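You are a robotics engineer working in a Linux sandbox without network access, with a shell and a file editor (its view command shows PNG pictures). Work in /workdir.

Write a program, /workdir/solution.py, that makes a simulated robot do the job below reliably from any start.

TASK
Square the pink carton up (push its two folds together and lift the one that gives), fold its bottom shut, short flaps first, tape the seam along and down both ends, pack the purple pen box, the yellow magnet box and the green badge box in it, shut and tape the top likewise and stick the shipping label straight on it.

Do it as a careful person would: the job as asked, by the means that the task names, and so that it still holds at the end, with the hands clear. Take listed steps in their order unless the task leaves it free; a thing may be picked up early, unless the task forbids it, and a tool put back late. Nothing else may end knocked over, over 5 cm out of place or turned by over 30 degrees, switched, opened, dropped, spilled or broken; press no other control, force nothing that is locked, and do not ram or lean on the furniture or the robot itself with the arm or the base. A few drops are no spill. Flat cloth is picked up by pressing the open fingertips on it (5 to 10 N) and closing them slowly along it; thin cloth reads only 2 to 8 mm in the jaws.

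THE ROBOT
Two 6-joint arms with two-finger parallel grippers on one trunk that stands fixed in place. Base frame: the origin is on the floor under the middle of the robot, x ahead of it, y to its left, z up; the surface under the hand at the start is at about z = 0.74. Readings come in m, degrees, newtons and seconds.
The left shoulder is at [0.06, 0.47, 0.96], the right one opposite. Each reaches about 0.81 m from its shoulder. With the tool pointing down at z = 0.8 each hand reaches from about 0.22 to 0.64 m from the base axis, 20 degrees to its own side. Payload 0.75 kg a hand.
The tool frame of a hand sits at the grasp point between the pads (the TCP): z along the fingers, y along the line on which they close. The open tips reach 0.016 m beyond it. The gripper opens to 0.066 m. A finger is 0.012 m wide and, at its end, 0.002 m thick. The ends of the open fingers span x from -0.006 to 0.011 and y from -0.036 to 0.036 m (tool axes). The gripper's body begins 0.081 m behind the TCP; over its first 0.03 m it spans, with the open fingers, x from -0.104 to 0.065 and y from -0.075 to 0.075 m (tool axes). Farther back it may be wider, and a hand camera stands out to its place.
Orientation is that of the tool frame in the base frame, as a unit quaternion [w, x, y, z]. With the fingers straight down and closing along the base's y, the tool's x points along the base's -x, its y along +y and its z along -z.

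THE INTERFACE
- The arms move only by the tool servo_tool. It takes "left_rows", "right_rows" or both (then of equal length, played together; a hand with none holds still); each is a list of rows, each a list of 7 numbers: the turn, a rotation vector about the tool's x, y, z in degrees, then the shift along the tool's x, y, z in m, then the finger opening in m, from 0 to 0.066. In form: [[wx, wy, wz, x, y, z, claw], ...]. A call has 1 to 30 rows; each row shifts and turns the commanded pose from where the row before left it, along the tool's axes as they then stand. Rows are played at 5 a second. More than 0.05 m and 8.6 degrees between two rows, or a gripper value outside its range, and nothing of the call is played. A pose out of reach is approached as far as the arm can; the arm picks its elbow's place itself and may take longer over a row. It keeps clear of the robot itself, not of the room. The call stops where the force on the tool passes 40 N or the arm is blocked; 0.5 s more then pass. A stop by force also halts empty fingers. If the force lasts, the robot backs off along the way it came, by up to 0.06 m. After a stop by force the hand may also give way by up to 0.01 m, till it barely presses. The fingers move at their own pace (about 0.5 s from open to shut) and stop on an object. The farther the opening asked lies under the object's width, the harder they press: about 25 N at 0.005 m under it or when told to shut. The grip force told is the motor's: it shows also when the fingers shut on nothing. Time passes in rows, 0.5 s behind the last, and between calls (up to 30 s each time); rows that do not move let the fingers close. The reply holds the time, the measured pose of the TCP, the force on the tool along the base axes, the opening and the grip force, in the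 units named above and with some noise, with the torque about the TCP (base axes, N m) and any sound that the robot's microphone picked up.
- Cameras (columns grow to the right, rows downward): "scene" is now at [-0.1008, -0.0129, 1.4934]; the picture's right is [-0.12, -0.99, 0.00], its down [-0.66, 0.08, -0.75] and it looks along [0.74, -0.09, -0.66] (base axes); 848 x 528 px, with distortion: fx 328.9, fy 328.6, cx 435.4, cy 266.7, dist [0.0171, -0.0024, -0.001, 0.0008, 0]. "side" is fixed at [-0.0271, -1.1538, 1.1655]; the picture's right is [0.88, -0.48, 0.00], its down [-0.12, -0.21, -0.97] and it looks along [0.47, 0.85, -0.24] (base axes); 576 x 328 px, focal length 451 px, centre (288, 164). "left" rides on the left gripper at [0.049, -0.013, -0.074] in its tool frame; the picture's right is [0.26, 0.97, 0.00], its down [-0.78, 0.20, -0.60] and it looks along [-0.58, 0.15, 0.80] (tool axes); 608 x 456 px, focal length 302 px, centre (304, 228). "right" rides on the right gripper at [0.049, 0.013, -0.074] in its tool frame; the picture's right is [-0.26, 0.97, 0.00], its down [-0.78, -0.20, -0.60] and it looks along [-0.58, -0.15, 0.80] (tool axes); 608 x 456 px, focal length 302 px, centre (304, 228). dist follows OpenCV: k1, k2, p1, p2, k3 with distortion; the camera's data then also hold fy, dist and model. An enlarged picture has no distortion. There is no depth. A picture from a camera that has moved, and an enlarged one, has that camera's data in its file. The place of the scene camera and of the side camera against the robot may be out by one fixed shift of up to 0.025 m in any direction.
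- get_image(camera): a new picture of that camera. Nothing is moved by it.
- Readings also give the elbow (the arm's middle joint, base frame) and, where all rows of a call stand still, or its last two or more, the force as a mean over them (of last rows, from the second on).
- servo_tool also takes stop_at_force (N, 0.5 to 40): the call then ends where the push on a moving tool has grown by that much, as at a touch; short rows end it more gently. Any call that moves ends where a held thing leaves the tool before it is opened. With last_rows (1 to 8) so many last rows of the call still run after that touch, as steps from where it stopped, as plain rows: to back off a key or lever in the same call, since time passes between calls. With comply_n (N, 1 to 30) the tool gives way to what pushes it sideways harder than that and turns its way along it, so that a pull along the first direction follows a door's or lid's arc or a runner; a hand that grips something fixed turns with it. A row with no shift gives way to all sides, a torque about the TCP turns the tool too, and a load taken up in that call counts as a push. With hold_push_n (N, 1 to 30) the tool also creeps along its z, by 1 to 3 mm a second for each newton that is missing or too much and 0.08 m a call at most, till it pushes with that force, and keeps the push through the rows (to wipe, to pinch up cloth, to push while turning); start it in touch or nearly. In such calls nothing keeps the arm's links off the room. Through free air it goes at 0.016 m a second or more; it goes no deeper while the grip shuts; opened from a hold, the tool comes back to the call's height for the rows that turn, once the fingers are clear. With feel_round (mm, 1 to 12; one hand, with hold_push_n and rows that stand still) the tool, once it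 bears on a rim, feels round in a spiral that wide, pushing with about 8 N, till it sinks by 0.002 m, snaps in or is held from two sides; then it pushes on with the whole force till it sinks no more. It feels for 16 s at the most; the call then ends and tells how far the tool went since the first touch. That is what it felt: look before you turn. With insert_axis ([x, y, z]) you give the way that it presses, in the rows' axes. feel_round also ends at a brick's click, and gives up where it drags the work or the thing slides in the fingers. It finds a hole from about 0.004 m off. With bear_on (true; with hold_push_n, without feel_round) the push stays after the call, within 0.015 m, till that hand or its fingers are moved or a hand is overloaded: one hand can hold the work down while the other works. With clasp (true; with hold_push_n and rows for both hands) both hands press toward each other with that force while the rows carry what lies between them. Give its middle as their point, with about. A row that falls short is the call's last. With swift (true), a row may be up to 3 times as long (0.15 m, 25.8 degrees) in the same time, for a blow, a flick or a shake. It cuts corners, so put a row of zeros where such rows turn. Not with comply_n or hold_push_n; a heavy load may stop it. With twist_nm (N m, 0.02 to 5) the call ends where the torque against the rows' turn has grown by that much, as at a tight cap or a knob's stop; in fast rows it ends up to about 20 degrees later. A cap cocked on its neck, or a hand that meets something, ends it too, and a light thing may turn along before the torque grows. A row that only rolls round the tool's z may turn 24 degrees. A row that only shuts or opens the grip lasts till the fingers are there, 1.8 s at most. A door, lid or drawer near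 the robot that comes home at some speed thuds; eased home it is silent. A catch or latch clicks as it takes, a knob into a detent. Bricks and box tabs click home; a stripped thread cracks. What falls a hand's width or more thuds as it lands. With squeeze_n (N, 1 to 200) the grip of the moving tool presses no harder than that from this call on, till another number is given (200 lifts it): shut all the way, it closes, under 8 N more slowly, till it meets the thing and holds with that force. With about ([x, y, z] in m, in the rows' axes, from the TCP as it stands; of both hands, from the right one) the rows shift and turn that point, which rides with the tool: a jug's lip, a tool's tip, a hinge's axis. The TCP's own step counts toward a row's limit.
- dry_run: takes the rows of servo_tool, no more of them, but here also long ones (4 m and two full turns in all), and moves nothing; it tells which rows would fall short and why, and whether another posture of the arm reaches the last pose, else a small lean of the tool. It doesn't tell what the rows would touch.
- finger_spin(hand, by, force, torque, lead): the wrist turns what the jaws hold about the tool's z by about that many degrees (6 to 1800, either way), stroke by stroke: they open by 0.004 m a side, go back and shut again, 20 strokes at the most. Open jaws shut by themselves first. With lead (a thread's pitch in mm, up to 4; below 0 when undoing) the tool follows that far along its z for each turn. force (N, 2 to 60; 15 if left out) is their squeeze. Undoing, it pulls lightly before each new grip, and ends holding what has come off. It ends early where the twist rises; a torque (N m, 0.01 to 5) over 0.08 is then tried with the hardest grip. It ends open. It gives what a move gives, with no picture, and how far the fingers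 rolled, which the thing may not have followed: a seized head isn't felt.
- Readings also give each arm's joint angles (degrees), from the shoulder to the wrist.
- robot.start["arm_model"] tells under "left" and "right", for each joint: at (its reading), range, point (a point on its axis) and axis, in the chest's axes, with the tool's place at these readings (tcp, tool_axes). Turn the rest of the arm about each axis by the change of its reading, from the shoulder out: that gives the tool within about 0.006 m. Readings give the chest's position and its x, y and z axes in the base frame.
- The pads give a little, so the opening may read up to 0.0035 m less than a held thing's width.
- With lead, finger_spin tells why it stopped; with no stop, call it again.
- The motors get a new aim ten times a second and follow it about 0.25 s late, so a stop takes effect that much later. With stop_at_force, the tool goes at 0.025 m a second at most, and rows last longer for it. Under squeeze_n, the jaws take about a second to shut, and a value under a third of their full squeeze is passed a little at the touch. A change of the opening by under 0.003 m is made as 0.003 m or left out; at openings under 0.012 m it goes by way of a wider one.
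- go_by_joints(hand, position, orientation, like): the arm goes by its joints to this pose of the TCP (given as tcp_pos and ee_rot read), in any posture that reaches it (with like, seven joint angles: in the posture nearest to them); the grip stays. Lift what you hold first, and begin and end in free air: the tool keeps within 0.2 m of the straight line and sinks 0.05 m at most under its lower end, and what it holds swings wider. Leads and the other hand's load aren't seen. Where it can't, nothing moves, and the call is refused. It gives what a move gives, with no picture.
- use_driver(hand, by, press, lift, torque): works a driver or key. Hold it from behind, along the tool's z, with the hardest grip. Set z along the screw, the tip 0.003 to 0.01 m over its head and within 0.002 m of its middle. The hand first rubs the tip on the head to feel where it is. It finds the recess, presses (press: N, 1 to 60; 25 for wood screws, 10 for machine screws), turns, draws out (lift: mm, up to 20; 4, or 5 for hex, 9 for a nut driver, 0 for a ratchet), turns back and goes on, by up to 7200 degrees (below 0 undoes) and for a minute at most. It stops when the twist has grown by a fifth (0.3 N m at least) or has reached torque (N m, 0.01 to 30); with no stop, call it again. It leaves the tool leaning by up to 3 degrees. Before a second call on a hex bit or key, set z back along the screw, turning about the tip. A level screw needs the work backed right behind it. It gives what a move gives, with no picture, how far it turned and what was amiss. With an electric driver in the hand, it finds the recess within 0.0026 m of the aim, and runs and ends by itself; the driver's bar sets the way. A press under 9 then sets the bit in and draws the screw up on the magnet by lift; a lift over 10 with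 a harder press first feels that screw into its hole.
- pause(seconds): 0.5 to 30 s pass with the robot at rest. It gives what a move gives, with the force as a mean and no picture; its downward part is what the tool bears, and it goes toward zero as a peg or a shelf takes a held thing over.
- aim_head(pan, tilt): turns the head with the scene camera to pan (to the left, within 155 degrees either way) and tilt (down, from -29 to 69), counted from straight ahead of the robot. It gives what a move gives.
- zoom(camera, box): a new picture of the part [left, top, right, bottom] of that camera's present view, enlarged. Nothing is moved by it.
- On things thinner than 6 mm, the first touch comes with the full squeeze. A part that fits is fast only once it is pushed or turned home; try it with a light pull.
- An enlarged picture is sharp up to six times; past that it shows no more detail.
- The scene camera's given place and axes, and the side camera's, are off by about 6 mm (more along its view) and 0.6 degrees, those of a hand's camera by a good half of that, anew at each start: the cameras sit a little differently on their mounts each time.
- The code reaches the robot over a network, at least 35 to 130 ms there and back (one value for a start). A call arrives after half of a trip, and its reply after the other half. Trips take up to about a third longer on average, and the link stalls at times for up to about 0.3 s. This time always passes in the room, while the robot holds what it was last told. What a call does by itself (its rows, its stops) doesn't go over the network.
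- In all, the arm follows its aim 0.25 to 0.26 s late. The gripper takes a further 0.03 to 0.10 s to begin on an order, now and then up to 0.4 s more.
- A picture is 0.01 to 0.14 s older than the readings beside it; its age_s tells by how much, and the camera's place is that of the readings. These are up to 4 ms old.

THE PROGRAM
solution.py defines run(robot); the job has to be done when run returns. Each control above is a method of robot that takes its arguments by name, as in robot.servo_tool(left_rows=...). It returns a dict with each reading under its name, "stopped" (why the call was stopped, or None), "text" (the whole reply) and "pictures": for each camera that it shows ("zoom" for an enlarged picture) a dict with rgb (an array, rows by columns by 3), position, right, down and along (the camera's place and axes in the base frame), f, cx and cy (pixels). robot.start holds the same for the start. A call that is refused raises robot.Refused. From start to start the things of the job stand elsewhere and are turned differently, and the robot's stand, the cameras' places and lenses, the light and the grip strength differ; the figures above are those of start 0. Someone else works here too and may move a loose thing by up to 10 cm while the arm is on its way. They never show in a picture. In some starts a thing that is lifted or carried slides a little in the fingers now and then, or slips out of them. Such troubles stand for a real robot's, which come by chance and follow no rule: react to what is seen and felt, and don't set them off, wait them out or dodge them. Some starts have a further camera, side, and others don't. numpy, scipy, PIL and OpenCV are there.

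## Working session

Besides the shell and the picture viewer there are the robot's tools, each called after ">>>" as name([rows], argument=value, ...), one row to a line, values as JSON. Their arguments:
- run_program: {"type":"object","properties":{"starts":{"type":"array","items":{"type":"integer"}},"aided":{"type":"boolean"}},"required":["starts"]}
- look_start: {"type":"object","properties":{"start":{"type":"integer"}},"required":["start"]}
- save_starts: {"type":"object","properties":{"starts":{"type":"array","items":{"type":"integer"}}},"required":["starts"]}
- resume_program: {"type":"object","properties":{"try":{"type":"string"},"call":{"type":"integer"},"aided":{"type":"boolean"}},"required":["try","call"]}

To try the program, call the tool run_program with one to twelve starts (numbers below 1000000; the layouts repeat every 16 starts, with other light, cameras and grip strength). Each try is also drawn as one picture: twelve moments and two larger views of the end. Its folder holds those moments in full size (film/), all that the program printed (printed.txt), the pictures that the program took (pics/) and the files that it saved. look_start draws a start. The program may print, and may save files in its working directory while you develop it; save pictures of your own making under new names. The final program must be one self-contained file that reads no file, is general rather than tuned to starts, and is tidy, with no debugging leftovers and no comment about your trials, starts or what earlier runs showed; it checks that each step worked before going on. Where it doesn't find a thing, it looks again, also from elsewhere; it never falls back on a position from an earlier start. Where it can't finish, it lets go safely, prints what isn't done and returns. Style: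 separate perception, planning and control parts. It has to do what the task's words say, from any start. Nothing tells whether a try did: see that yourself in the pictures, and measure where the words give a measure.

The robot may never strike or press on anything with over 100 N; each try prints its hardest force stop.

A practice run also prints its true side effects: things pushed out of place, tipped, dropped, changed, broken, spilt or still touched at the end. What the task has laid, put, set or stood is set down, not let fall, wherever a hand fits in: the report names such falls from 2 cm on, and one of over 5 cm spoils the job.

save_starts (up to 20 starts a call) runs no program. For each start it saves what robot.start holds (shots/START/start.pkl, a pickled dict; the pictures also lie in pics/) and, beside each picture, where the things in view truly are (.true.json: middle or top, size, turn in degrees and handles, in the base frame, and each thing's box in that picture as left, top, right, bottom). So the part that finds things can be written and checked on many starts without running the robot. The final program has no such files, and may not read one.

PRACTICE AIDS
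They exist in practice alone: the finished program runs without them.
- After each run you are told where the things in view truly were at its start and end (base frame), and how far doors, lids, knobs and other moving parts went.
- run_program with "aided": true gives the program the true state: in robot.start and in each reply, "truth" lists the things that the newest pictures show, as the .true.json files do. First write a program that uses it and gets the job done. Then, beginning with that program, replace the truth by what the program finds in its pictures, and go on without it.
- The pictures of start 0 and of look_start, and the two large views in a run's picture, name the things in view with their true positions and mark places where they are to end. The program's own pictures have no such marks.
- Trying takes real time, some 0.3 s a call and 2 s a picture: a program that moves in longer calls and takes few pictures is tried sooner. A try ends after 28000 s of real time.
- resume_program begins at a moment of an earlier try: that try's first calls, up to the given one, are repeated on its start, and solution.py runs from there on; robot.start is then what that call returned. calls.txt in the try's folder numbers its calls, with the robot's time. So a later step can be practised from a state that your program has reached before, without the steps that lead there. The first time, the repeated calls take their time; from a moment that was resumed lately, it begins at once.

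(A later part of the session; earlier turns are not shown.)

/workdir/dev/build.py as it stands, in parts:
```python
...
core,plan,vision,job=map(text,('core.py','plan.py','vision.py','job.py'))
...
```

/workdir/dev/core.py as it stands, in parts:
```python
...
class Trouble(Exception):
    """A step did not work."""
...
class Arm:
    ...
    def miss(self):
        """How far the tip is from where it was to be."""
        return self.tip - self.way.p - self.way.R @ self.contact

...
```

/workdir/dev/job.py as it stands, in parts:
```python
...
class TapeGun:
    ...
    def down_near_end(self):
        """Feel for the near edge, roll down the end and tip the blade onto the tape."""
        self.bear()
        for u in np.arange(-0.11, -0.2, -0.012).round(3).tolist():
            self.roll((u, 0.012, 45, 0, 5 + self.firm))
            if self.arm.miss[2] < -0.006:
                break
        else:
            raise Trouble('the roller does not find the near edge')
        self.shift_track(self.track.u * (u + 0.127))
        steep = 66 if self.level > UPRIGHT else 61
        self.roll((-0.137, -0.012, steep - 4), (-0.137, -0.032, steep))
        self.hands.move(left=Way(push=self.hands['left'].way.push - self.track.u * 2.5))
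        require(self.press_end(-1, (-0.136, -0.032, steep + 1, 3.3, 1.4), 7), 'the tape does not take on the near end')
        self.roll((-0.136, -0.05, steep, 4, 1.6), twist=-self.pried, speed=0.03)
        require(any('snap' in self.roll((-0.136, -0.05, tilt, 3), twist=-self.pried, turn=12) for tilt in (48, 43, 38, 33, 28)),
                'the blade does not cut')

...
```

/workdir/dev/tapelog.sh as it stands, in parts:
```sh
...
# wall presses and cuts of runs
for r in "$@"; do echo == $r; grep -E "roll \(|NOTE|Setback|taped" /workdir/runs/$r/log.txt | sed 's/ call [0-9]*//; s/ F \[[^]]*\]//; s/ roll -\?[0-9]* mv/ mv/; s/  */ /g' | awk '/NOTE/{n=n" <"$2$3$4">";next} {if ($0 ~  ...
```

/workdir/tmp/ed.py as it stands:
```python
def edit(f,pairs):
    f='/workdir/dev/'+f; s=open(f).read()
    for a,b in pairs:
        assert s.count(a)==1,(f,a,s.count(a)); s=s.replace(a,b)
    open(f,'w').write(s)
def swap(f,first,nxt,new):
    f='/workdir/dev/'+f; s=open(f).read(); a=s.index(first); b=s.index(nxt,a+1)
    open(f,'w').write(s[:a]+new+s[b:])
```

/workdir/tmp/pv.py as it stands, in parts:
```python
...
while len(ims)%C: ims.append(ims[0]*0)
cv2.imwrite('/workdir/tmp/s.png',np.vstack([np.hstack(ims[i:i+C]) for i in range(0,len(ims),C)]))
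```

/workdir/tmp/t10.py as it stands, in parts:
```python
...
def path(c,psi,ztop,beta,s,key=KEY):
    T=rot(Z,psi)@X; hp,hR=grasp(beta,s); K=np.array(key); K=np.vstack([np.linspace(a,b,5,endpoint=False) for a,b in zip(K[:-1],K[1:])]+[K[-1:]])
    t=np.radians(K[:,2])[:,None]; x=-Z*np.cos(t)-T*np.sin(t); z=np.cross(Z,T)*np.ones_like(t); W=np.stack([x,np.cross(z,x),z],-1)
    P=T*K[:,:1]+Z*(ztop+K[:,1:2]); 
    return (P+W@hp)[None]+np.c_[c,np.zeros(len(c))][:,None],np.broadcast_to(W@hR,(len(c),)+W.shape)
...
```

```bash
cd /workdir; for r in runs/125_start5[78] runs/125_start6[0-3] runs/126_* runs/127_*; do echo "== $r"; grep "roll (-0.\(11\|122\|134\|146\|158\|17\|182\),0.012\|roll (-0.137" $r/log.txt | sed 's/call [0-9]*//; s/  */ /g; s/,0.0,[0-9.]*)/)/' | cut -c1-140; done
```

```text
== runs/125_start57
 roll (-0.11,0.012,45.0) tw0 miss [ 5 -1 -1] track [ 0 0 -5] F [ 1 -2 3] gap 22.1 31N 
 roll (-0.122,0.012,45.0) tw0 miss [ 4 1 -1] track [ 0 0 -5] F [ 2 -3 2] gap 22.1 30N 
 roll (-0.134,0.012,45.0) tw0 miss [ -3 -5 -15] track [ 0 0 -5] F [ 1 -1 -4] gap 21.6 29N 
 roll (-0.137,-0.032,66.0) tw0 miss [-1 3 2] track [-7 0 -5] F [ 1 1 -2] gap 21.6 30N 
 roll (-0.11,0.012,45.0) tw0 miss [3 2 0] track [ 5 0 -2] F [ 2 -2 2] gap 21.8 29N 
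 roll (-0.122,0.012,45.0) tw0 miss [3 3 0] track [ 5 0 -2] F [ 2 -2 3] gap 21.8 30N 
 roll (-0.134,0.012,45.0) tw0 miss [ 0 -3 -11] track [ 5 0 -2] F [ 1 -3 -3] gap 21.6 29N 
 roll (-0.137,-0.032,61.0) tw0 miss [-3 4 1] track [-2 0 -2] F [ 1 -1 -3] gap 21.6 30N 
== runs/125_start58
 roll (-0.11,0.012,45.0) tw0 miss [ 6 1 -1] track [0 0 0] F [2 0 4] gap 21.7 33N 
 roll (-0.122,0.012,45.0) tw0 miss [ 5 0 -1] track [0 0 0] F [ 1 -1 3] gap 21.7 33N 
 roll (-0.134,0.012,45.0) tw0 miss [ -2 -3 -11] track [0 0 0] F [ 1 -2 -5] gap 21.7 33N 
 roll (-0.137,-0.032,66.0) tw0 miss [-2 4 1] track [-7 0 0] F [ 0 1 -2] gap 21.7 33N 
 roll (-0.11,0.012,45.0) tw0 miss [ 4 -1 -1] track [5 0 0] F [ 1 -1 5] gap 21.7 33N 
 roll (-0.122,0.012,45.0) tw0 miss [ 5 -2 -1] track [5 0 0] F [ 1 -2 4] gap 21.7 33N 
 roll (-0.134,0.012,45.0) tw0 miss [ -4 -2 -10] track [5 0 0] F [-1 -1 -4] gap 21.7 33N 
 roll (-0.137,-0.032,61.0) tw0 miss [-6 2 0] track [-2 0 0] F [-1 -2 -2] gap 21.7 33N 
== runs/125_start60
 roll (-0.11,0.012,45.0) tw0 miss [2 0 1] track [ 0 0 -2] F [1 1 3] gap 21.7 33N 
 roll (-0.122,0.012,45.0) tw0 miss [-4 -3 -7] track [ 0 0 -2] F [-1 0 -1] gap 21.7 33N 
 roll (-0.137,-0.032,66.0) tw0 miss [-8 4 0] track [ 5 0 -2] F [-2 0 -2] gap 21.7 33N 
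 roll (-0.11,0.012,45.0) tw0 miss [3 2 0] track [ 4 0 -7] F [ 1 -1 6] gap 22.0 34N 
 roll (-0.122,0.012,45.0) tw0 miss [4 3 0] track [ 4 0 -7] F [ 1 -3 4] gap 22.0 33N 
 roll (-0.134,0.012,45.0) tw0 miss [ -2 -1 -12] track [ 4 0 -7] F [ 1 -1 -3] gap 21.8 33N 
 roll (-0.137,-0.032,61.0) tw0 miss [-3 4 -1] track [-3 0 -7] F [ 1 -2 -2] gap 21.8 33N 
 roll (-0.11,0.012,45.0) tw0 miss [ 5 -1 1] track [ 5 0 -3] F [1 1 3] gap 21.7 30N 
 roll (-0.122,0.012,45.0) tw0 miss [ 5 -2 0] track [ 5 0 -3] F [ 0 -1 4] gap 21.7 30N 
 roll (-0.134,0.012,45.0) tw0 miss [ -1 -6 -13] track [ 5 0 -3] F [ 1 -1 -3] gap 21.7 30N 
 roll (-0.137,-0.032,61.0) tw0 miss [-4 2 0] track [-2 0 -3] F [-1 -2 -2] gap 21.7 29N 
== runs/125_start61
 roll (-0.11,0.012,45.0) tw0 miss [ 8 -1 1] track [ 0 0 -3] F [ 1 -3 3] gap 22.0 33N 
 roll (-0.122,0.012,45.0) tw0 miss [5 0 0] track [ 0 0 -3] F [ 2 -1 3] gap 22.0 33N 
 roll (-0.134,0.012,45.0) tw0 miss [ -1 -4 -10] track [ 0 0 -3] F [ 1 -1 -4] gap 21.7 32N 
 roll (-0.137,-0.032,66.0) tw0 miss [1 1 2] track [-7 0 -3] F [ 0 0 -3] gap 21.7 33N 
 roll (-0.11,0.012,45.0) tw0 miss [6 4 1] track [ 5 0 -2] F [ 2 -2 3] gap 22.0 31N 
 roll (-0.122,0.012,45.0) tw0 miss [4 3 1] track [ 5 0 -2] F [ 1 -1 3] gap 22.0 32N 
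 roll (-0.134,0.012,45.0) tw0 miss [-2 -1 -9] track [ 5 0 -2] F [ 0 -1 -3] gap 21.7 30N 
 roll (-0.137,-0.032,61.0) tw0 miss [-5 5 0] track [-2 0 -2] F [ 0 -1 -2] gap 21.7 30N 
== runs/125_start62
 roll (-0.11,0.012,45.0) tw0 miss [ 6 -2 -2] track [0 0 0] F [ 1 -2 3] gap 22.2 34N 
 roll (-0.122,0.012,45.0) tw0 miss [ 4 0 -2] track [0 0 0] F [ 2 -3 3] gap 22.2 33N 
 roll (-0.134,0.012,45.0) tw0 miss [ -2 -3 -12] track [0 0 0] F [ 2 -1 -3] gap 21.8 33N 
 roll (-0.137,-0.032,66.0) tw0 miss [-2 2 1] track [-7 0 0] F [ 0 0 -3] gap 21.8 33N 
 roll (-0.11,0.012,45.0) tw0 miss [ 3 -1 0] track [5 0 0] F [ 2 -2 4] gap 21.9 33N 
 roll (-0.122,0.012,45.0) tw0 miss [ 3 -1 0] track [5 0 0] F [ 1 -3 3] gap 21.9 33N 
 roll (-0.134,0.012,45.0) tw0 miss [-3 -3 -8] track [5 0 0] F [ 0 -1 -4] gap 21.8 33N 
 roll (-0.137,-0.032,61.0) tw0 miss [-5 3 1] track [-2 0 0] F [ 0 -1 -3] gap 21.8 33N 
== runs/125_start63
 roll (-0.11,0.012,45.0) tw0 miss [6 2 1] track [ 0 0 -3] F [ 2 -2 4] gap 21.8 33N 
 roll (-0.122,0.012,45.0) tw0 miss [4 3 0] track [ 0 0 -3] F [ 1 -2 2] gap 21.8 33N 
 roll (-0.134,0.012,45.0) tw0 miss [ -3 -3 -13] track [ 0 0 -3] F [ 2 -2 -5] gap 21.8 33N 
 roll (-0.137,-0.032,66.0) tw0 miss [-1 7 2] track [-7 0 -3] F [ 0 1 -3] gap 21.8 34N 
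 roll (-0.11,0.012,45.0) tw0 miss [ 5 -1 -1] track [ 5 0 -4] F [ 2 -3 4] gap 21.8 33N 
 roll (-0.122,0.012,45.0) tw0 miss [5 0 0] track [ 5 0 -4] F [ 2 -2 4] gap 21.8 33N 
 roll (-0.134,0.012,45.0) tw0 miss [-1 -5 -9] track [ 5 0 -4] F [ 0 -1 -3] gap 21.8 33N 
 roll (-0.137,-0.032,61.0) tw0 miss [-5 1 0] track [-2 0 -4] F [ 0 -1 -3] gap 21.8 33N 
== runs/126_start54
 roll (-0.11,0.012,45.0) tw0 miss [ 3 -1 -3] track [1 0 5] F [ 1 -4 1] gap 22.5 21N true [-92 -2 11] tilt 48 roll 0 mv [-9 -4]
 roll (-0.122,0.012,45.0) tw0 miss [ 2 -1 -2] track [1 0 5] F [ 2 -2 0] gap 22.5 21N true [-107 -1 10] tilt 47 roll 0 mv [-9 -4]
 roll (-0.134,0.012,45.0) tw0 miss [ 2 -1 -3] track [1 0 5] F [ 2 -1 0] gap 22.5 21N true [-118 -1 10] tilt 47 roll 0 mv [-9 -4]
 roll (-0.146,0.012,45.0) tw0 miss [ -5 -4 -13] track [1 0 5] F [ 2 -1 -4] gap 22.3 21N true [-154 -1 -14] tilt 39 roll 0 mv [-9 -4]
 roll (-0.137,-0.032,66.0) tw0 miss [-3 5 2] track [-18 0 5] F [ 0 1 -3] gap 22.3 21N true [-144 9 -27] tilt 67 roll -0 mv [-9 -4]
 roll (-0.11,0.012,45.0) tw0 miss [ 7 -3 -5] track [0 0 2] F [ 0 -2 2] gap 22.5 20N true [-91 -2 10] tilt 49 roll 0 mv [-9 -5]
 roll (-0.122,0.012,45.0) tw0 miss [ 4 -2 -4] track [0 0 2] F [ 0 -2 1] gap 22.7 21N true [-105 -1 11] tilt 49 roll 0 mv [-9 -5]
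 roll (-0.134,0.012,45.0) tw0 miss [ 5 -2 -5] track [0 0 2] F [ 2 -2 1] gap 22.7 21N true [-115 -1 11] tilt 49 roll 0 mv [-9 -5]
 roll (-0.146,0.012,45.0) tw0 miss [ -3 -6 -16] track [0 0 2] F [ 1 -2 -4] gap 22.3 20N true [-155 -1 -16] tilt 40 roll 0 mv [-9 -4]
 roll (-0.137,-0.032,66.0) tw0 miss [1 3 1] track [-19 0 2] F [-1 0 -3] gap 22.3 21N true [-147 6 -31] tilt 67 roll -0 mv [-9 -4]
== runs/126_start60
 roll (-0.11,0.012,45.0) tw0 miss [3 1 0] track [ 0 0 -3] F [2 2 1] gap 21.7 34N true [-114 -5 10] tilt 44 roll -0 mv [0 3]
 roll (-0.122,0.012,45.0) tw0 miss [-3 -3 -7] track [ 0 0 -3] F [ 0 0 -1] gap 21.7 33N true [-133 -9 2] tilt 43 roll 0 mv [0 3]
 roll (-0.137,-0.032,66.0) tw0 miss [-7 5 0] track [ 5 0 -3] F [-2 0 -2] gap 21.7 33N true [-137 -3 -23] tilt 69 roll -0 mv [0 3]
== runs/126_start64
 roll (-0.11,0.012,45.0) tw0 miss [ 3 -1 -1] track [0 0 5] F [ 1 -1 4] gap 21.8 30N true [-109 -6 10] tilt 46 roll 0 mv [13 3]
 roll (-0.122,0.012,45.0) tw0 miss [ 1 0 -1] track [0 0 5] F [ 1 -2 1] gap 21.8 31N true [-122 -4 10] tilt 45 roll 0 mv [13 3]
 roll (-0.134,0.012,45.0) tw0 miss [ -7 -5 -15] track [0 0 5] F [ 1 -1 -4] gap 21.8 30N true [-148 -9 -9] tilt 41 roll 1 mv [13 3]
 roll (-0.137,-0.032,66.0) tw0 miss [-5 3 0] track [-7 0 5] F [ 0 1 -3] gap 21.8 29N true [-139 -2 -21] tilt 70 roll -0 mv [13 3]
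== runs/127_start42
 roll (-0.11,0.012,45.0) tw0 miss [ 5 4 -1] track [1 0 3] F [ 2 -2 0] gap 22.0 22N true [-93 5 10] tilt 47 roll -0 mv [ 0 -2]
 roll (-0.122,0.012,45.0) tw0 miss [ 5 2 -1] track [1 0 3] F [ 2 -1 1] gap 22.0 22N true [-105 4 11] tilt 47 roll -0 mv [ 0 -2]
 roll (-0.134,0.012,45.0) tw0 miss [ 3 2 -2] track [1 0 3] F [ 2 -2 0] gap 22.0 21N true [-118 2 10] tilt 47 roll 0 mv [ 0 -2]
 roll (-0.146,0.012,45.0) tw0 miss [ -3 0 -11] track [1 0 3] F [ 0 -2 -4] gap 22.0 22N true [-151 2 -11] tilt 40 roll 0 mv [ 0 -2]
 roll (-0.137,-0.032,66.0) tw0 miss [-1 5 4] track [-18 0 3] F [ 0 0 -2] gap 22.0 22N true [-141 6 -22] tilt 69 roll -0 mv [ 0 -2]
 roll (-0.11,0.012,45.0) tw0 miss [ 6 -1 -4] track [-5 0 -7] F [ 1 -2 2] gap 22.4 21N true [-104 1 10] tilt 48 roll 0 mv [-1 -3]
 roll (-0.122,0.012,45.0) tw0 miss [ 6 1 -3] track [-5 0 -7] F [ 2 -2 2] gap 22.4 22N true [-114 3 11] tilt 49 roll -0 mv [-1 -3]
 roll (-0.134,0.012,45.0) tw0 miss [ 1 -5 -13] track [-5 0 -7] F [ 1 -2 -3] gap 22.4 22N true [-151 2 -15] tilt 40 roll -0 mv [-1 -3]
 roll (-0.137,-0.032,61.0) tw0 miss [2 3 0] track [-12 0 -7] F [ 1 -2 -2] gap 22.4 21N true [-145 9 -35] tilt 62 roll -1 mv [-1 -3]
== runs/127_start51
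 roll (-0.11,0.012,45.0) tw0 miss [ 5 0 -1] track [0 0 4] F [ 3 -1 3] gap 22.1 27N true [-97 -5 11] tilt 48 roll 0 mv [-1 4]
 roll (-0.122,0.012,45.0) tw0 miss [ 3 2 -1] track [0 0 4] F [ 1 -3 1] gap 22.1 27N true [-113 -1 10] tilt 47 roll 0 mv [-1 4]
 roll (-0.134,0.012,45.0) tw0 miss [ -5 -2 -11] track [0 0 4] F [ 1 -2 -3] gap 21.7 28N true [-141 -2 -6] tilt 43 roll -0 mv [-1 4]
 roll (-0.137,-0.032,66.0) tw0 miss [-6 4 0] track [-7 0 4] F [-1 1 -2] gap 21.7 27N true [-137 3 -20] tilt 71 roll -0 mv [-1 4]
 roll (-0.11,0.012,45.0) tw0 miss [4 2 0] track [-4 0 6] F [ 2 -1 3] gap 22.0 27N true [-102 0 10] tilt 46 roll 0 mv [-1 3]
 roll (-0.122,0.012,45.0) tw0 miss [4 3 0] track [-4 0 6] F [ 2 -2 4] gap 22.0 27N true [-113 3 10] tilt 46 roll -0 mv [-1 3]
 roll (-0.134,0.012,45.0) tw0 miss [ -4 -3 -10] track [-4 0 6] F [ 0 -2 -4] gap 21.8 26N true [-138 2 -5] tilt 43 roll -1 mv [-1 3]
 roll (-0.137,-0.032,61.0) tw0 miss [-7 5 1] track [-11 0 6] F [ 0 -1 -2] gap 21.7 28N true [-137 10 -22] tilt 65 roll -1 mv [-1 3]
== runs/127_start54
 roll (-0.11,0.012,45.0) tw0 miss [ 4 0 -3] track [ 1 0 10] F [ 2 -2 1] gap 22.3 21N true [-90 2 9] tilt 47 roll 0 mv [-9 -5]
 roll (-0.122,0.012,45.0) tw0 miss [ 3 2 -4] track [ 1 0 10] F [ 1 -2 0] gap 22.3 21N true [-101 4 11] tilt 48 roll 0 mv [-9 -5]
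 roll (-0.134,0.012,45.0) tw0 miss [ 3 3 -3] track [ 1 0 10] F [ 2 -1 0] gap 22.3 21N true [-115 3 9] tilt 47 roll 0 mv [-9 -5]
 roll (-0.146,0.012,45.0) tw0 miss [ -5 1 -13] track [ 1 0 10] F [ 2 -2 -4] gap 22.3 21N true [-151 5 -12] tilt 39 roll -0 mv [-9 -5]
 roll (-0.137,-0.032,66.0) tw0 miss [-2 6 2] track [-18 0 10] F [ 0 0 -2] gap 22.1 21N true [-140 9 -24] tilt 67 roll -0 mv [-9 -5]
 roll (-0.11,0.012,45.0) tw0 miss [ 6 -5 -7] track [ 5 0 -3] F [ 2 -2 1] gap 22.7 22N true [-80 3 10] tilt 51 roll -1 mv [-10 -3]
 roll (-0.137,-0.032,61.0) tw0 miss [ 4 7 14] track [22 0 -3] F [ 0 -2 3] gap 22.9 21N true [-86 9 10] tilt 75 roll -0 mv [-10 -3]
 roll (-0.11,0.012,45.0) tw0 miss [-2 8 -1] track [-5 0 0] F [ 2 -2 1] gap 22.1 21N true [-113 4 10] tilt 45 roll 0 mv [-11 -3]
 roll (-0.122,0.012,45.0) tw0 miss [-9 5 -8] track [-5 0 0] F [ 1 -2 -3] gap 21.8 22N true [-141 10 -4] tilt 40 roll -1 mv [-11 -3]
 roll (-0.137,-0.032,61.0) tw0 miss [-8 13 1] track [0 0 0] F [ 2 -3 -3] gap 21.8 21N true [-137 17 -27] tilt 62 roll -1 mv [-11 -3]
```

```bash
cd /workdir; cat > tmp/e1.py <<'E'
import sys; sys.path.insert(0,'/workdir/tmp')
from ed import *
edit('/workdir/dev/job.py',[("""            if self.arm.miss[2] < -0.006:
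                break
        else:
            raise Trouble('the roller does not find the near edge')""",
"""            trailing = max(0, self.arm.miss @ self.track.u - 0.003)
            if self.arm.miss[2] + trailing < -0.006:
                break
        else:
            raise Trouble('the roller does not find the near edge')""")])
E
python3 tmp/e1.py; cat dev/core.py; cat dev/build.py
```

```text
from collections import namedtuple
from functools import partial
from itertools import product

import cv2
import numpy as np
from scipy.spatial.transform import Rotation

X, Y, Z = np.eye(3)
HANDS = {'left': 1, 'right': -1}
OPEN, SHUT, TIP = 0.066, 0.0, 0.016


class Trouble(Exception):
    """A step did not work."""


class Refusal(Trouble):
    """The robot did not begin a move."""


def require(condition, trouble):
    if not condition:
        raise Trouble(trouble)


# ---------------------------------------------------------------- geometry

def unit(v):
    v = np.asarray(v, float)
    return v / np.linalg.norm(v)


def rot(axis, degrees):
    x, y, z = unit(axis)
    k = np.array([[0, -z, y], [z, 0, -x], [-y, x, 0]])
    a = np.radians(degrees)
    return np.eye(3) + np.sin(a) * k + (1 - np.cos(a)) * k @ k


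def sind(a):
    return np.sin(np.radians(a))


def cosd(a):
    return np.cos(np.radians(a))


def wrap(a, period=360):
    return (a + period / 2) % period - period / 2


def heading(v):
    return np.degrees(np.arctan2(v[1], v[0]))


def along(degrees):
    return np.array([cosd(degrees), sind(degrees), 0])


def rotvec(R):
    return Rotation.from_matrix(R).as_rotvec(degrees=True)


def turned(v):
    return Rotation.from_rotvec(v, degrees=True).as_matrix()


def angle_between(A, B):
    return np.linalg.norm(rotvec(A.T @ B))


def slerp(A, B, t):
    return A @ turned(rotvec(A.T @ B) * t)


def frame(z, x=None, y=None):
    """Tool axes with the fingers along z, and x or y as near to the given direction as may be."""
    z = unit(z)
    x = np.cross(y, z) if x is None else np.asarray(x, float)
    x = unit(x - z * (x @ z))
    return np.column_stack([x, np.cross(z, x), z])


def leaning(direction, lean):
    """Tool axes with the fingers lean degrees from straight down toward direction, the hand's camera below."""
    return frame(direction * sind(lean) - Z * cosd(lean), x=-direction * cosd(lean) - Z * sind(lean))


# -------------------------------------------------------------- kinematics

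UPPER_ARM, FOREARM, WRIST, ELBOW_BEND = 0.3059, 0.300, 0.1997, 11.27
JOINT_RANGE = np.array([[-175, 175], [-104, 70], [25, 178], [-175, 175], [-105, 126], [-175, 175]], float)
JOINT_STIFFNESS = np.array([45, 250, 230, 35, 70, 35])     # N m per radian
JOINT_LAG = np.array([0.25, 0.5, 0.45, 0.25, 0.25, 0.25])  # degrees by which friction holds a joint back
LINK_WEIGHTS = (7.5, 4.0, 1.8)                             # N at the elbow, the wrist and the TCP


def shoulder(hand):
    return np.array([0.06, 0.47 * HANDS[hand], 0.96])


def chain(hand, q):
    """The joints' axes, a point on each, and the pose of the TCP."""
    s, base = HANDS[hand], shoulder(hand)
    waist = rot(Z, -s * q[0])
    elbow = base + waist @ rot(Y, q[1] + ELBOW_BEND) @ Z * UPPER_ARM
    arm = waist @ rot(Y, q[1] + q[2])
    wrist = elbow + arm @ Z * FOREARM
    rolled = arm @ rot(Z, -s * q[3])
    R = rolled @ rot(Y, q[4]) @ rot(Z, -s * q[5])
    axes = np.array([-s * Z, waist @ Y, waist @ Y, -s * arm @ Z, rolled @ Y, -s * R @ Z])
    return axes, np.array([base, base, elbow, wrist, wrist, wrist]), wrist + R @ Z * WRIST, R


def forward(hand, q):
    return chain(hand, q)[2:]


def inverse(hand, p, R, near):
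    """The joint angles for a pose, with the wrist turned most like in near; None if it is out of reach."""
    s = HANDS[hand]
    w = p - R @ Z * WRIST - shoulder(hand)
    d = np.linalg.norm(w)
    if not 0.05 < d < UPPER_ARM + FOREARM:
        return None
    upper = np.degrees(np.arccos((UPPER_ARM ** 2 + d * d - FOREARM ** 2) / (2 * UPPER_ARM * d)))
    lower = np.degrees(np.arccos((FOREARM ** 2 + d * d - UPPER_ARM ** 2) / (2 * FOREARM * d)))
    slope = np.degrees(np.arccos(w[2] / d))
    arm = [-s * heading(w), slope - upper - ELBOW_BEND, upper + lower + ELBOW_BEND]
    M = (rot(Z, heading(w)) @ rot(Y, slope + lower)).T @ R
    bend, first, last = np.degrees(np.arccos(np.clip(M[2, 2], -1, 1))), heading(M[:, 2]), heading([-M[2, 0], M[2, 1]])
    options = [np.array(arm + [wrap(-s * (first + flip)), sign * bend, wrap(-s * (last + flip))])
               for flip, sign in ((0, 1), (180, -1))]
    return min(options, key=lambda q: np.abs(q - near)[3:].sum())


def joint_room(q):
    """Degrees left to the nearest end of a joint's range."""
    return -90.0 if q is None else np.minimum(q - JOINT_RANGE[:, 0], JOINT_RANGE[:, 1] - q).min()


def give(hand, q, loads):
    """Degrees by which the joints yield to the arm's weight and to loads: (point in the tool's axes, force)."""
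    axes, points, p, R = chain(hand, q)
    forces = [(at, -weight * Z, joints) for at, weight, joints in zip((points[2], points[3], p), LINK_WEIGHTS, (2, 3, 6))]
    forces += [(p + R @ at, force, 6) for at, force in loads]
    torque = sum((axes * np.cross(at - points, force)).sum(1) * (np.arange(6) < joints) for at, force, joints in forces)
    return np.degrees(torque / JOINT_STIFFNESS)


# ------------------------------------------------------------- arm control

Way = namedtuple('Way', 'p R grip push', defaults=(None, None, None, None))
Way.__doc__ = """Where the TCP is to be, the opening, and the force to be put on what it touches; None keeps a value."""


class Arm:
    """What one arm has been told, and how its soft joints are allowed for."""

    def __init__(self, hand, reading):
        self.hand, self.offset = hand, np.zeros(6)
        self.read(reading)
        self.grip = OPEN
        self.contact = Z * TIP
        self.load = []
        self.restart()

    def read(self, reading):
        """The joints truly stand by their offsets away from what they read."""
        self.reading = reading
        self.q = np.array(reading[self.hand + '_joint angles'])[[0, 1, 3, 4, 5, 6]] + self.offset
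        self.p, self.R = forward(self.hand, self.q)
        self.gap = reading[self.hand + '_finger_gap']
        self.force = np.array(reading.get(self.hand + '_mean force', reading[self.hand + '_force']))

    def correct(self, offset):
        self.offset = self.offset + offset
        self.read(self.reading)
        self.replan()

    def restart(self):
        """Take the pose that is read for the commanded one, as the robot does at the start and after a stop."""
        w, x, y, z = self.reading[self.hand + '_ee_rot']
        self.aim = self.accepted = (np.array(self.reading[self.hand + '_tcp_pos']), Rotation.from_quat([x, y, z, w]).as_matrix())
        self.replan()

    def replan(self):
        """Let the next move begin where the arm is."""
        self.way = Way(self.p, self.R, self.grip, np.zeros(3))
        self.joints, self.drag, self.trim = self.q, np.zeros(6), np.zeros(6)

    @property
    def tip(self):
        return self.p + self.R @ self.contact

    @property
    def miss(self):
        """How far the tip is from where it was to be."""
        return self.tip - self.way.p - self.way.R @ self.contact

    def aim_at(self, way):
        """The pose to command so that the arm comes to rest at way."""
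        q = inverse(self.hand, way.p, way.R, self.joints)
        require(joint_room(q) >= 0, f'the {self.hand} arm does not reach {np.round(way.p, 3)}')
        self.drag = np.clip(self.drag + (q - self.joints) / 0.4, -1, 1)
        self.joints, self.way = q, way
        wanted = q - give(self.hand, q, self.load + [(self.contact, -way.push)]) + self.drag * JOINT_LAG + self.trim - self.offset
        return forward(self.hand, np.clip(wanted, JOINT_RANGE[:, 0] - [0, 0, 8, 0, 0, 0], JOINT_RANGE[:, 1]))


def filled(way, before):
    return Way(*(old if new is None else new for new, old in zip(Way(*way), before)))


def between(a, b, t):
    return Way(a.p + (b.p - a.p) * t, slerp(a.R, b.R, t), b.grip, a.push + (np.asarray(b.push) - a.push) * t)


class Arms:
    """Moves both arms through poses in the base frame."""

    ROW_TIME, ROWS_A_CALL, ROW_SHIFT, ROW_TURN = 0.2, 30, 0.048, 8.3

    def __init__(self, robot):
        self.robot = robot
        self.arm = {hand: Arm(hand, robot.start) for hand in HANDS}
        self.sounds = ''

    def __getitem__(self, hand):
        return self.arm[hand]

    def call(self, name, **arguments):
        """Use a control of the robot. No move is meant to end in a stop."""
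        try:
            reply = getattr(self.robot, name)(**arguments)
        except self.robot.Refused as refusal:
            for arm in self.arm.values():
                arm.aim = arm.accepted
            raise Refusal(f'the robot refused: {refusal}')
        for arm in self.arm.values():
            if arm.hand + '_tcp_pos' in reply:
                arm.read(reply)
            if reply.get('stopped'):
                arm.restart()
            arm.accepted = arm.aim
        self.sounds += ''.join(line for line in reply['text'].split('\n') if line.startswith('heard'))
        require(not reply.get('stopped'), reply.get('stopped'))
        return reply

    def jump(self, hand, p, R, like, halvings=2):
        """Go by the joints, through free air, to the posture most like the given one; in two legs where one is refused."""
        arm = self[hand]
        posture = inverse(hand, p, R, np.array(like, float))
        require(posture is not None, f'the {hand} arm does not reach {np.round(p, 3)}')
        arm.joints, arm.trim, arm.drag = posture, np.zeros(6), np.sign(posture - arm.q)
        arm.aim = arm.aim_at(Way(p, R, arm.grip, np.zeros(3)))
        x, y, z, w = Rotation.from_matrix(arm.aim[1]).as_quat().tolist()
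        try:
            self.call('go_by_joints', hand=hand, position=arm.aim[0].tolist(), orientation=[w, x, y, z], like=np.insert(posture, 2, 0).tolist())
        except Refusal:
            if not halvings:
                raise
            halfway = (arm.q + posture) / 2
            self.jump(hand, np.r_[(arm.p + p)[:2] / 2, max(arm.p[2], p[2])], forward(hand, halfway)[1], halfway, halvings - 1)
            self.jump(hand, p, R, like, halvings - 1)

    def move(self, speed=0.15, turn=38, rest=1, options=None, **ways):
        """Take each named hand through its list of ways, both in step."""
        ways = {hand: w if isinstance(w, list) else [w] for hand, w in ways.items()}
        aims = {hand: [] for hand in ways}
        for k in range(max(map(len, ways.values()))):
            legs = {hand: (self[hand].way, filled(w[min(k, len(w) - 1)], self[hand].way)) for hand, w in ways.items()}
            seconds = max(max(np.linalg.norm(b.p - a.p) / speed, angle_between(a.R, b.R) / turn,
                              np.linalg.norm(b.push - a.push) / 10) for a, b in legs.values())
            steps = max(1, int(np.ceil(seconds / self.ROW_TIME - 1e-6)))
            for i in range(1, steps + 1):
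                for hand, (a, b) in legs.items():
                    aims[hand].append((*self[hand].aim_at(between(a, b, i / steps)), b.grip))
        self.play({hand: a + a[-1:] * rest for hand, a in aims.items()}, options or {})

    def play(self, aims, options):
        rows = {hand: [] for hand in aims}
        for targets in zip(*aims.values()):
            pairs = [(self[hand], target) for hand, target in zip(aims, targets)]
            parts = int(np.ceil(max(max(np.linalg.norm(p - arm.aim[0]) / self.ROW_SHIFT,
                                        angle_between(arm.aim[1], R) / self.ROW_TURN, 1) for arm, (p, R, _) in pairs)))
            for arm, (p, R, grip) in pairs:
                (p0, R0), step = arm.aim, rotvec(arm.aim[1].T @ R) / parts
                rows[arm.hand] += [[*step.tolist(), *((R0 @ turned(step * i)).T @ (p - p0) / parts).tolist(), float(grip)]
                                   for i in range(parts)]
                arm.aim, arm.grip = (p, R), grip
        for first in range(0, len(next(iter(rows.values()))), self.ROWS_A_CALL):
            batch = {hand + '_rows': r[first:first + self.ROWS_A_CALL] for hand, r in rows.items()}
            self.call('servo_tool', **batch, **options)

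    def settle(self, *hands):
        """In free air: take up what is left between the wanted and the read pose."""
        for hand in hands:
            self[hand].trim += np.clip(self[hand].joints - self[hand].q, -3, 3) * 0.8
        self.move(**{hand: Way() for hand in hands})

    def shift(self, hand, by, **how):
        self.move(**{hand: Way(self[hand].way.p + by)}, **how)

    def fingers(self, hand, opening, squeeze=200):
        self.move(**{hand: Way(grip=opening)}, rest=0, options={'squeeze_n': squeeze})
"""Joins the development files into one self-contained solution."""
import re, sys
D='/workdir/dev/'
def text(name):
    lines=[l for l in open(D+name).read().split('\n') if not l.endswith('# dev') and not re.match(r'(from \S+ )?import ',l)]
    return '\n'.join(lines).strip('\n')+'\n'
core,plan,vision,job=map(text,('core.py','plan.py','vision.py','job.py'))
def cut(s,title):
    i=re.search(r'^# -+ '+re.escape(title),s,re.M).start(); return s[:i],s[i:]
basics,control=cut(core,'arm control')
shapes,planning=cut(plan,'planning')
head='''"""Squares a carton up, tapes its bottom, packs three boxes in it, tapes its top and labels it.

The parts: geometry and kinematics; the things' shapes; perception (matching those shapes to pictures);
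planning (the poses for each move); control (the arms, the tape gun and the steps of the job).
"""
from collections import namedtuple
from functools import partial
from itertools import product

import cv2
import numpy as np
from scipy.ndimage import binary_fill_holes
from scipy.optimize import least_squares
from scipy.spatial.transform import Rotation

'''
s=head+'\n\n'.join(p.strip('\n')+'\n' for p in (basics,shapes,vision,planning,control,job))
s=re.sub(r'\n{4,}','\n\n\n',s)
s=re.sub(r'([^\n])\n\n(def |class )',r'\1\n\n\n\2',s); s=re.sub(r'(# -+ [^\n]*|# (?:the things|finding things)[^\n]*)\n\n\n',r'\1\n\n',s)
open(sys.argv[1] if len(sys.argv)>1 else '/workdir/solution.py','w').write(s)
print(len(s.split('\n')),'lines')Traceback (most recent call last):
  File "/workdir/tmp/e1.py", line 3, in <module>
    edit('/workdir/dev/job.py',[("""            if self.arm.miss[2] < -0.006:
    ~~~~^^^^^^^^^^^^^^^^^^^^^^^^^^^^^^^^^^^^^^^^^^^^^^^^^^^^^^^^^^^^^^^^^^^^^
                    break
                    ^^^^^
    ...<5 lines>...
            else:
            ^^^^^
                raise Trouble('the roller does not find the near edge')""")])
                ^^^^^^^^^^^^^^^^^^^^^^^^^^^^^^^^^^^^^^^^^^^^^^^^^^^^^^^^^^^^^
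  File "/workdir/tmp/ed.py", line 2, in edit
    f='/workdir/dev/'+f; s=open(f).read()
                           ~~~~^^^
FileNotFoundError: [Errno 2] No such file or directory: '/workdir/dev//workdir/dev/job.py'
```

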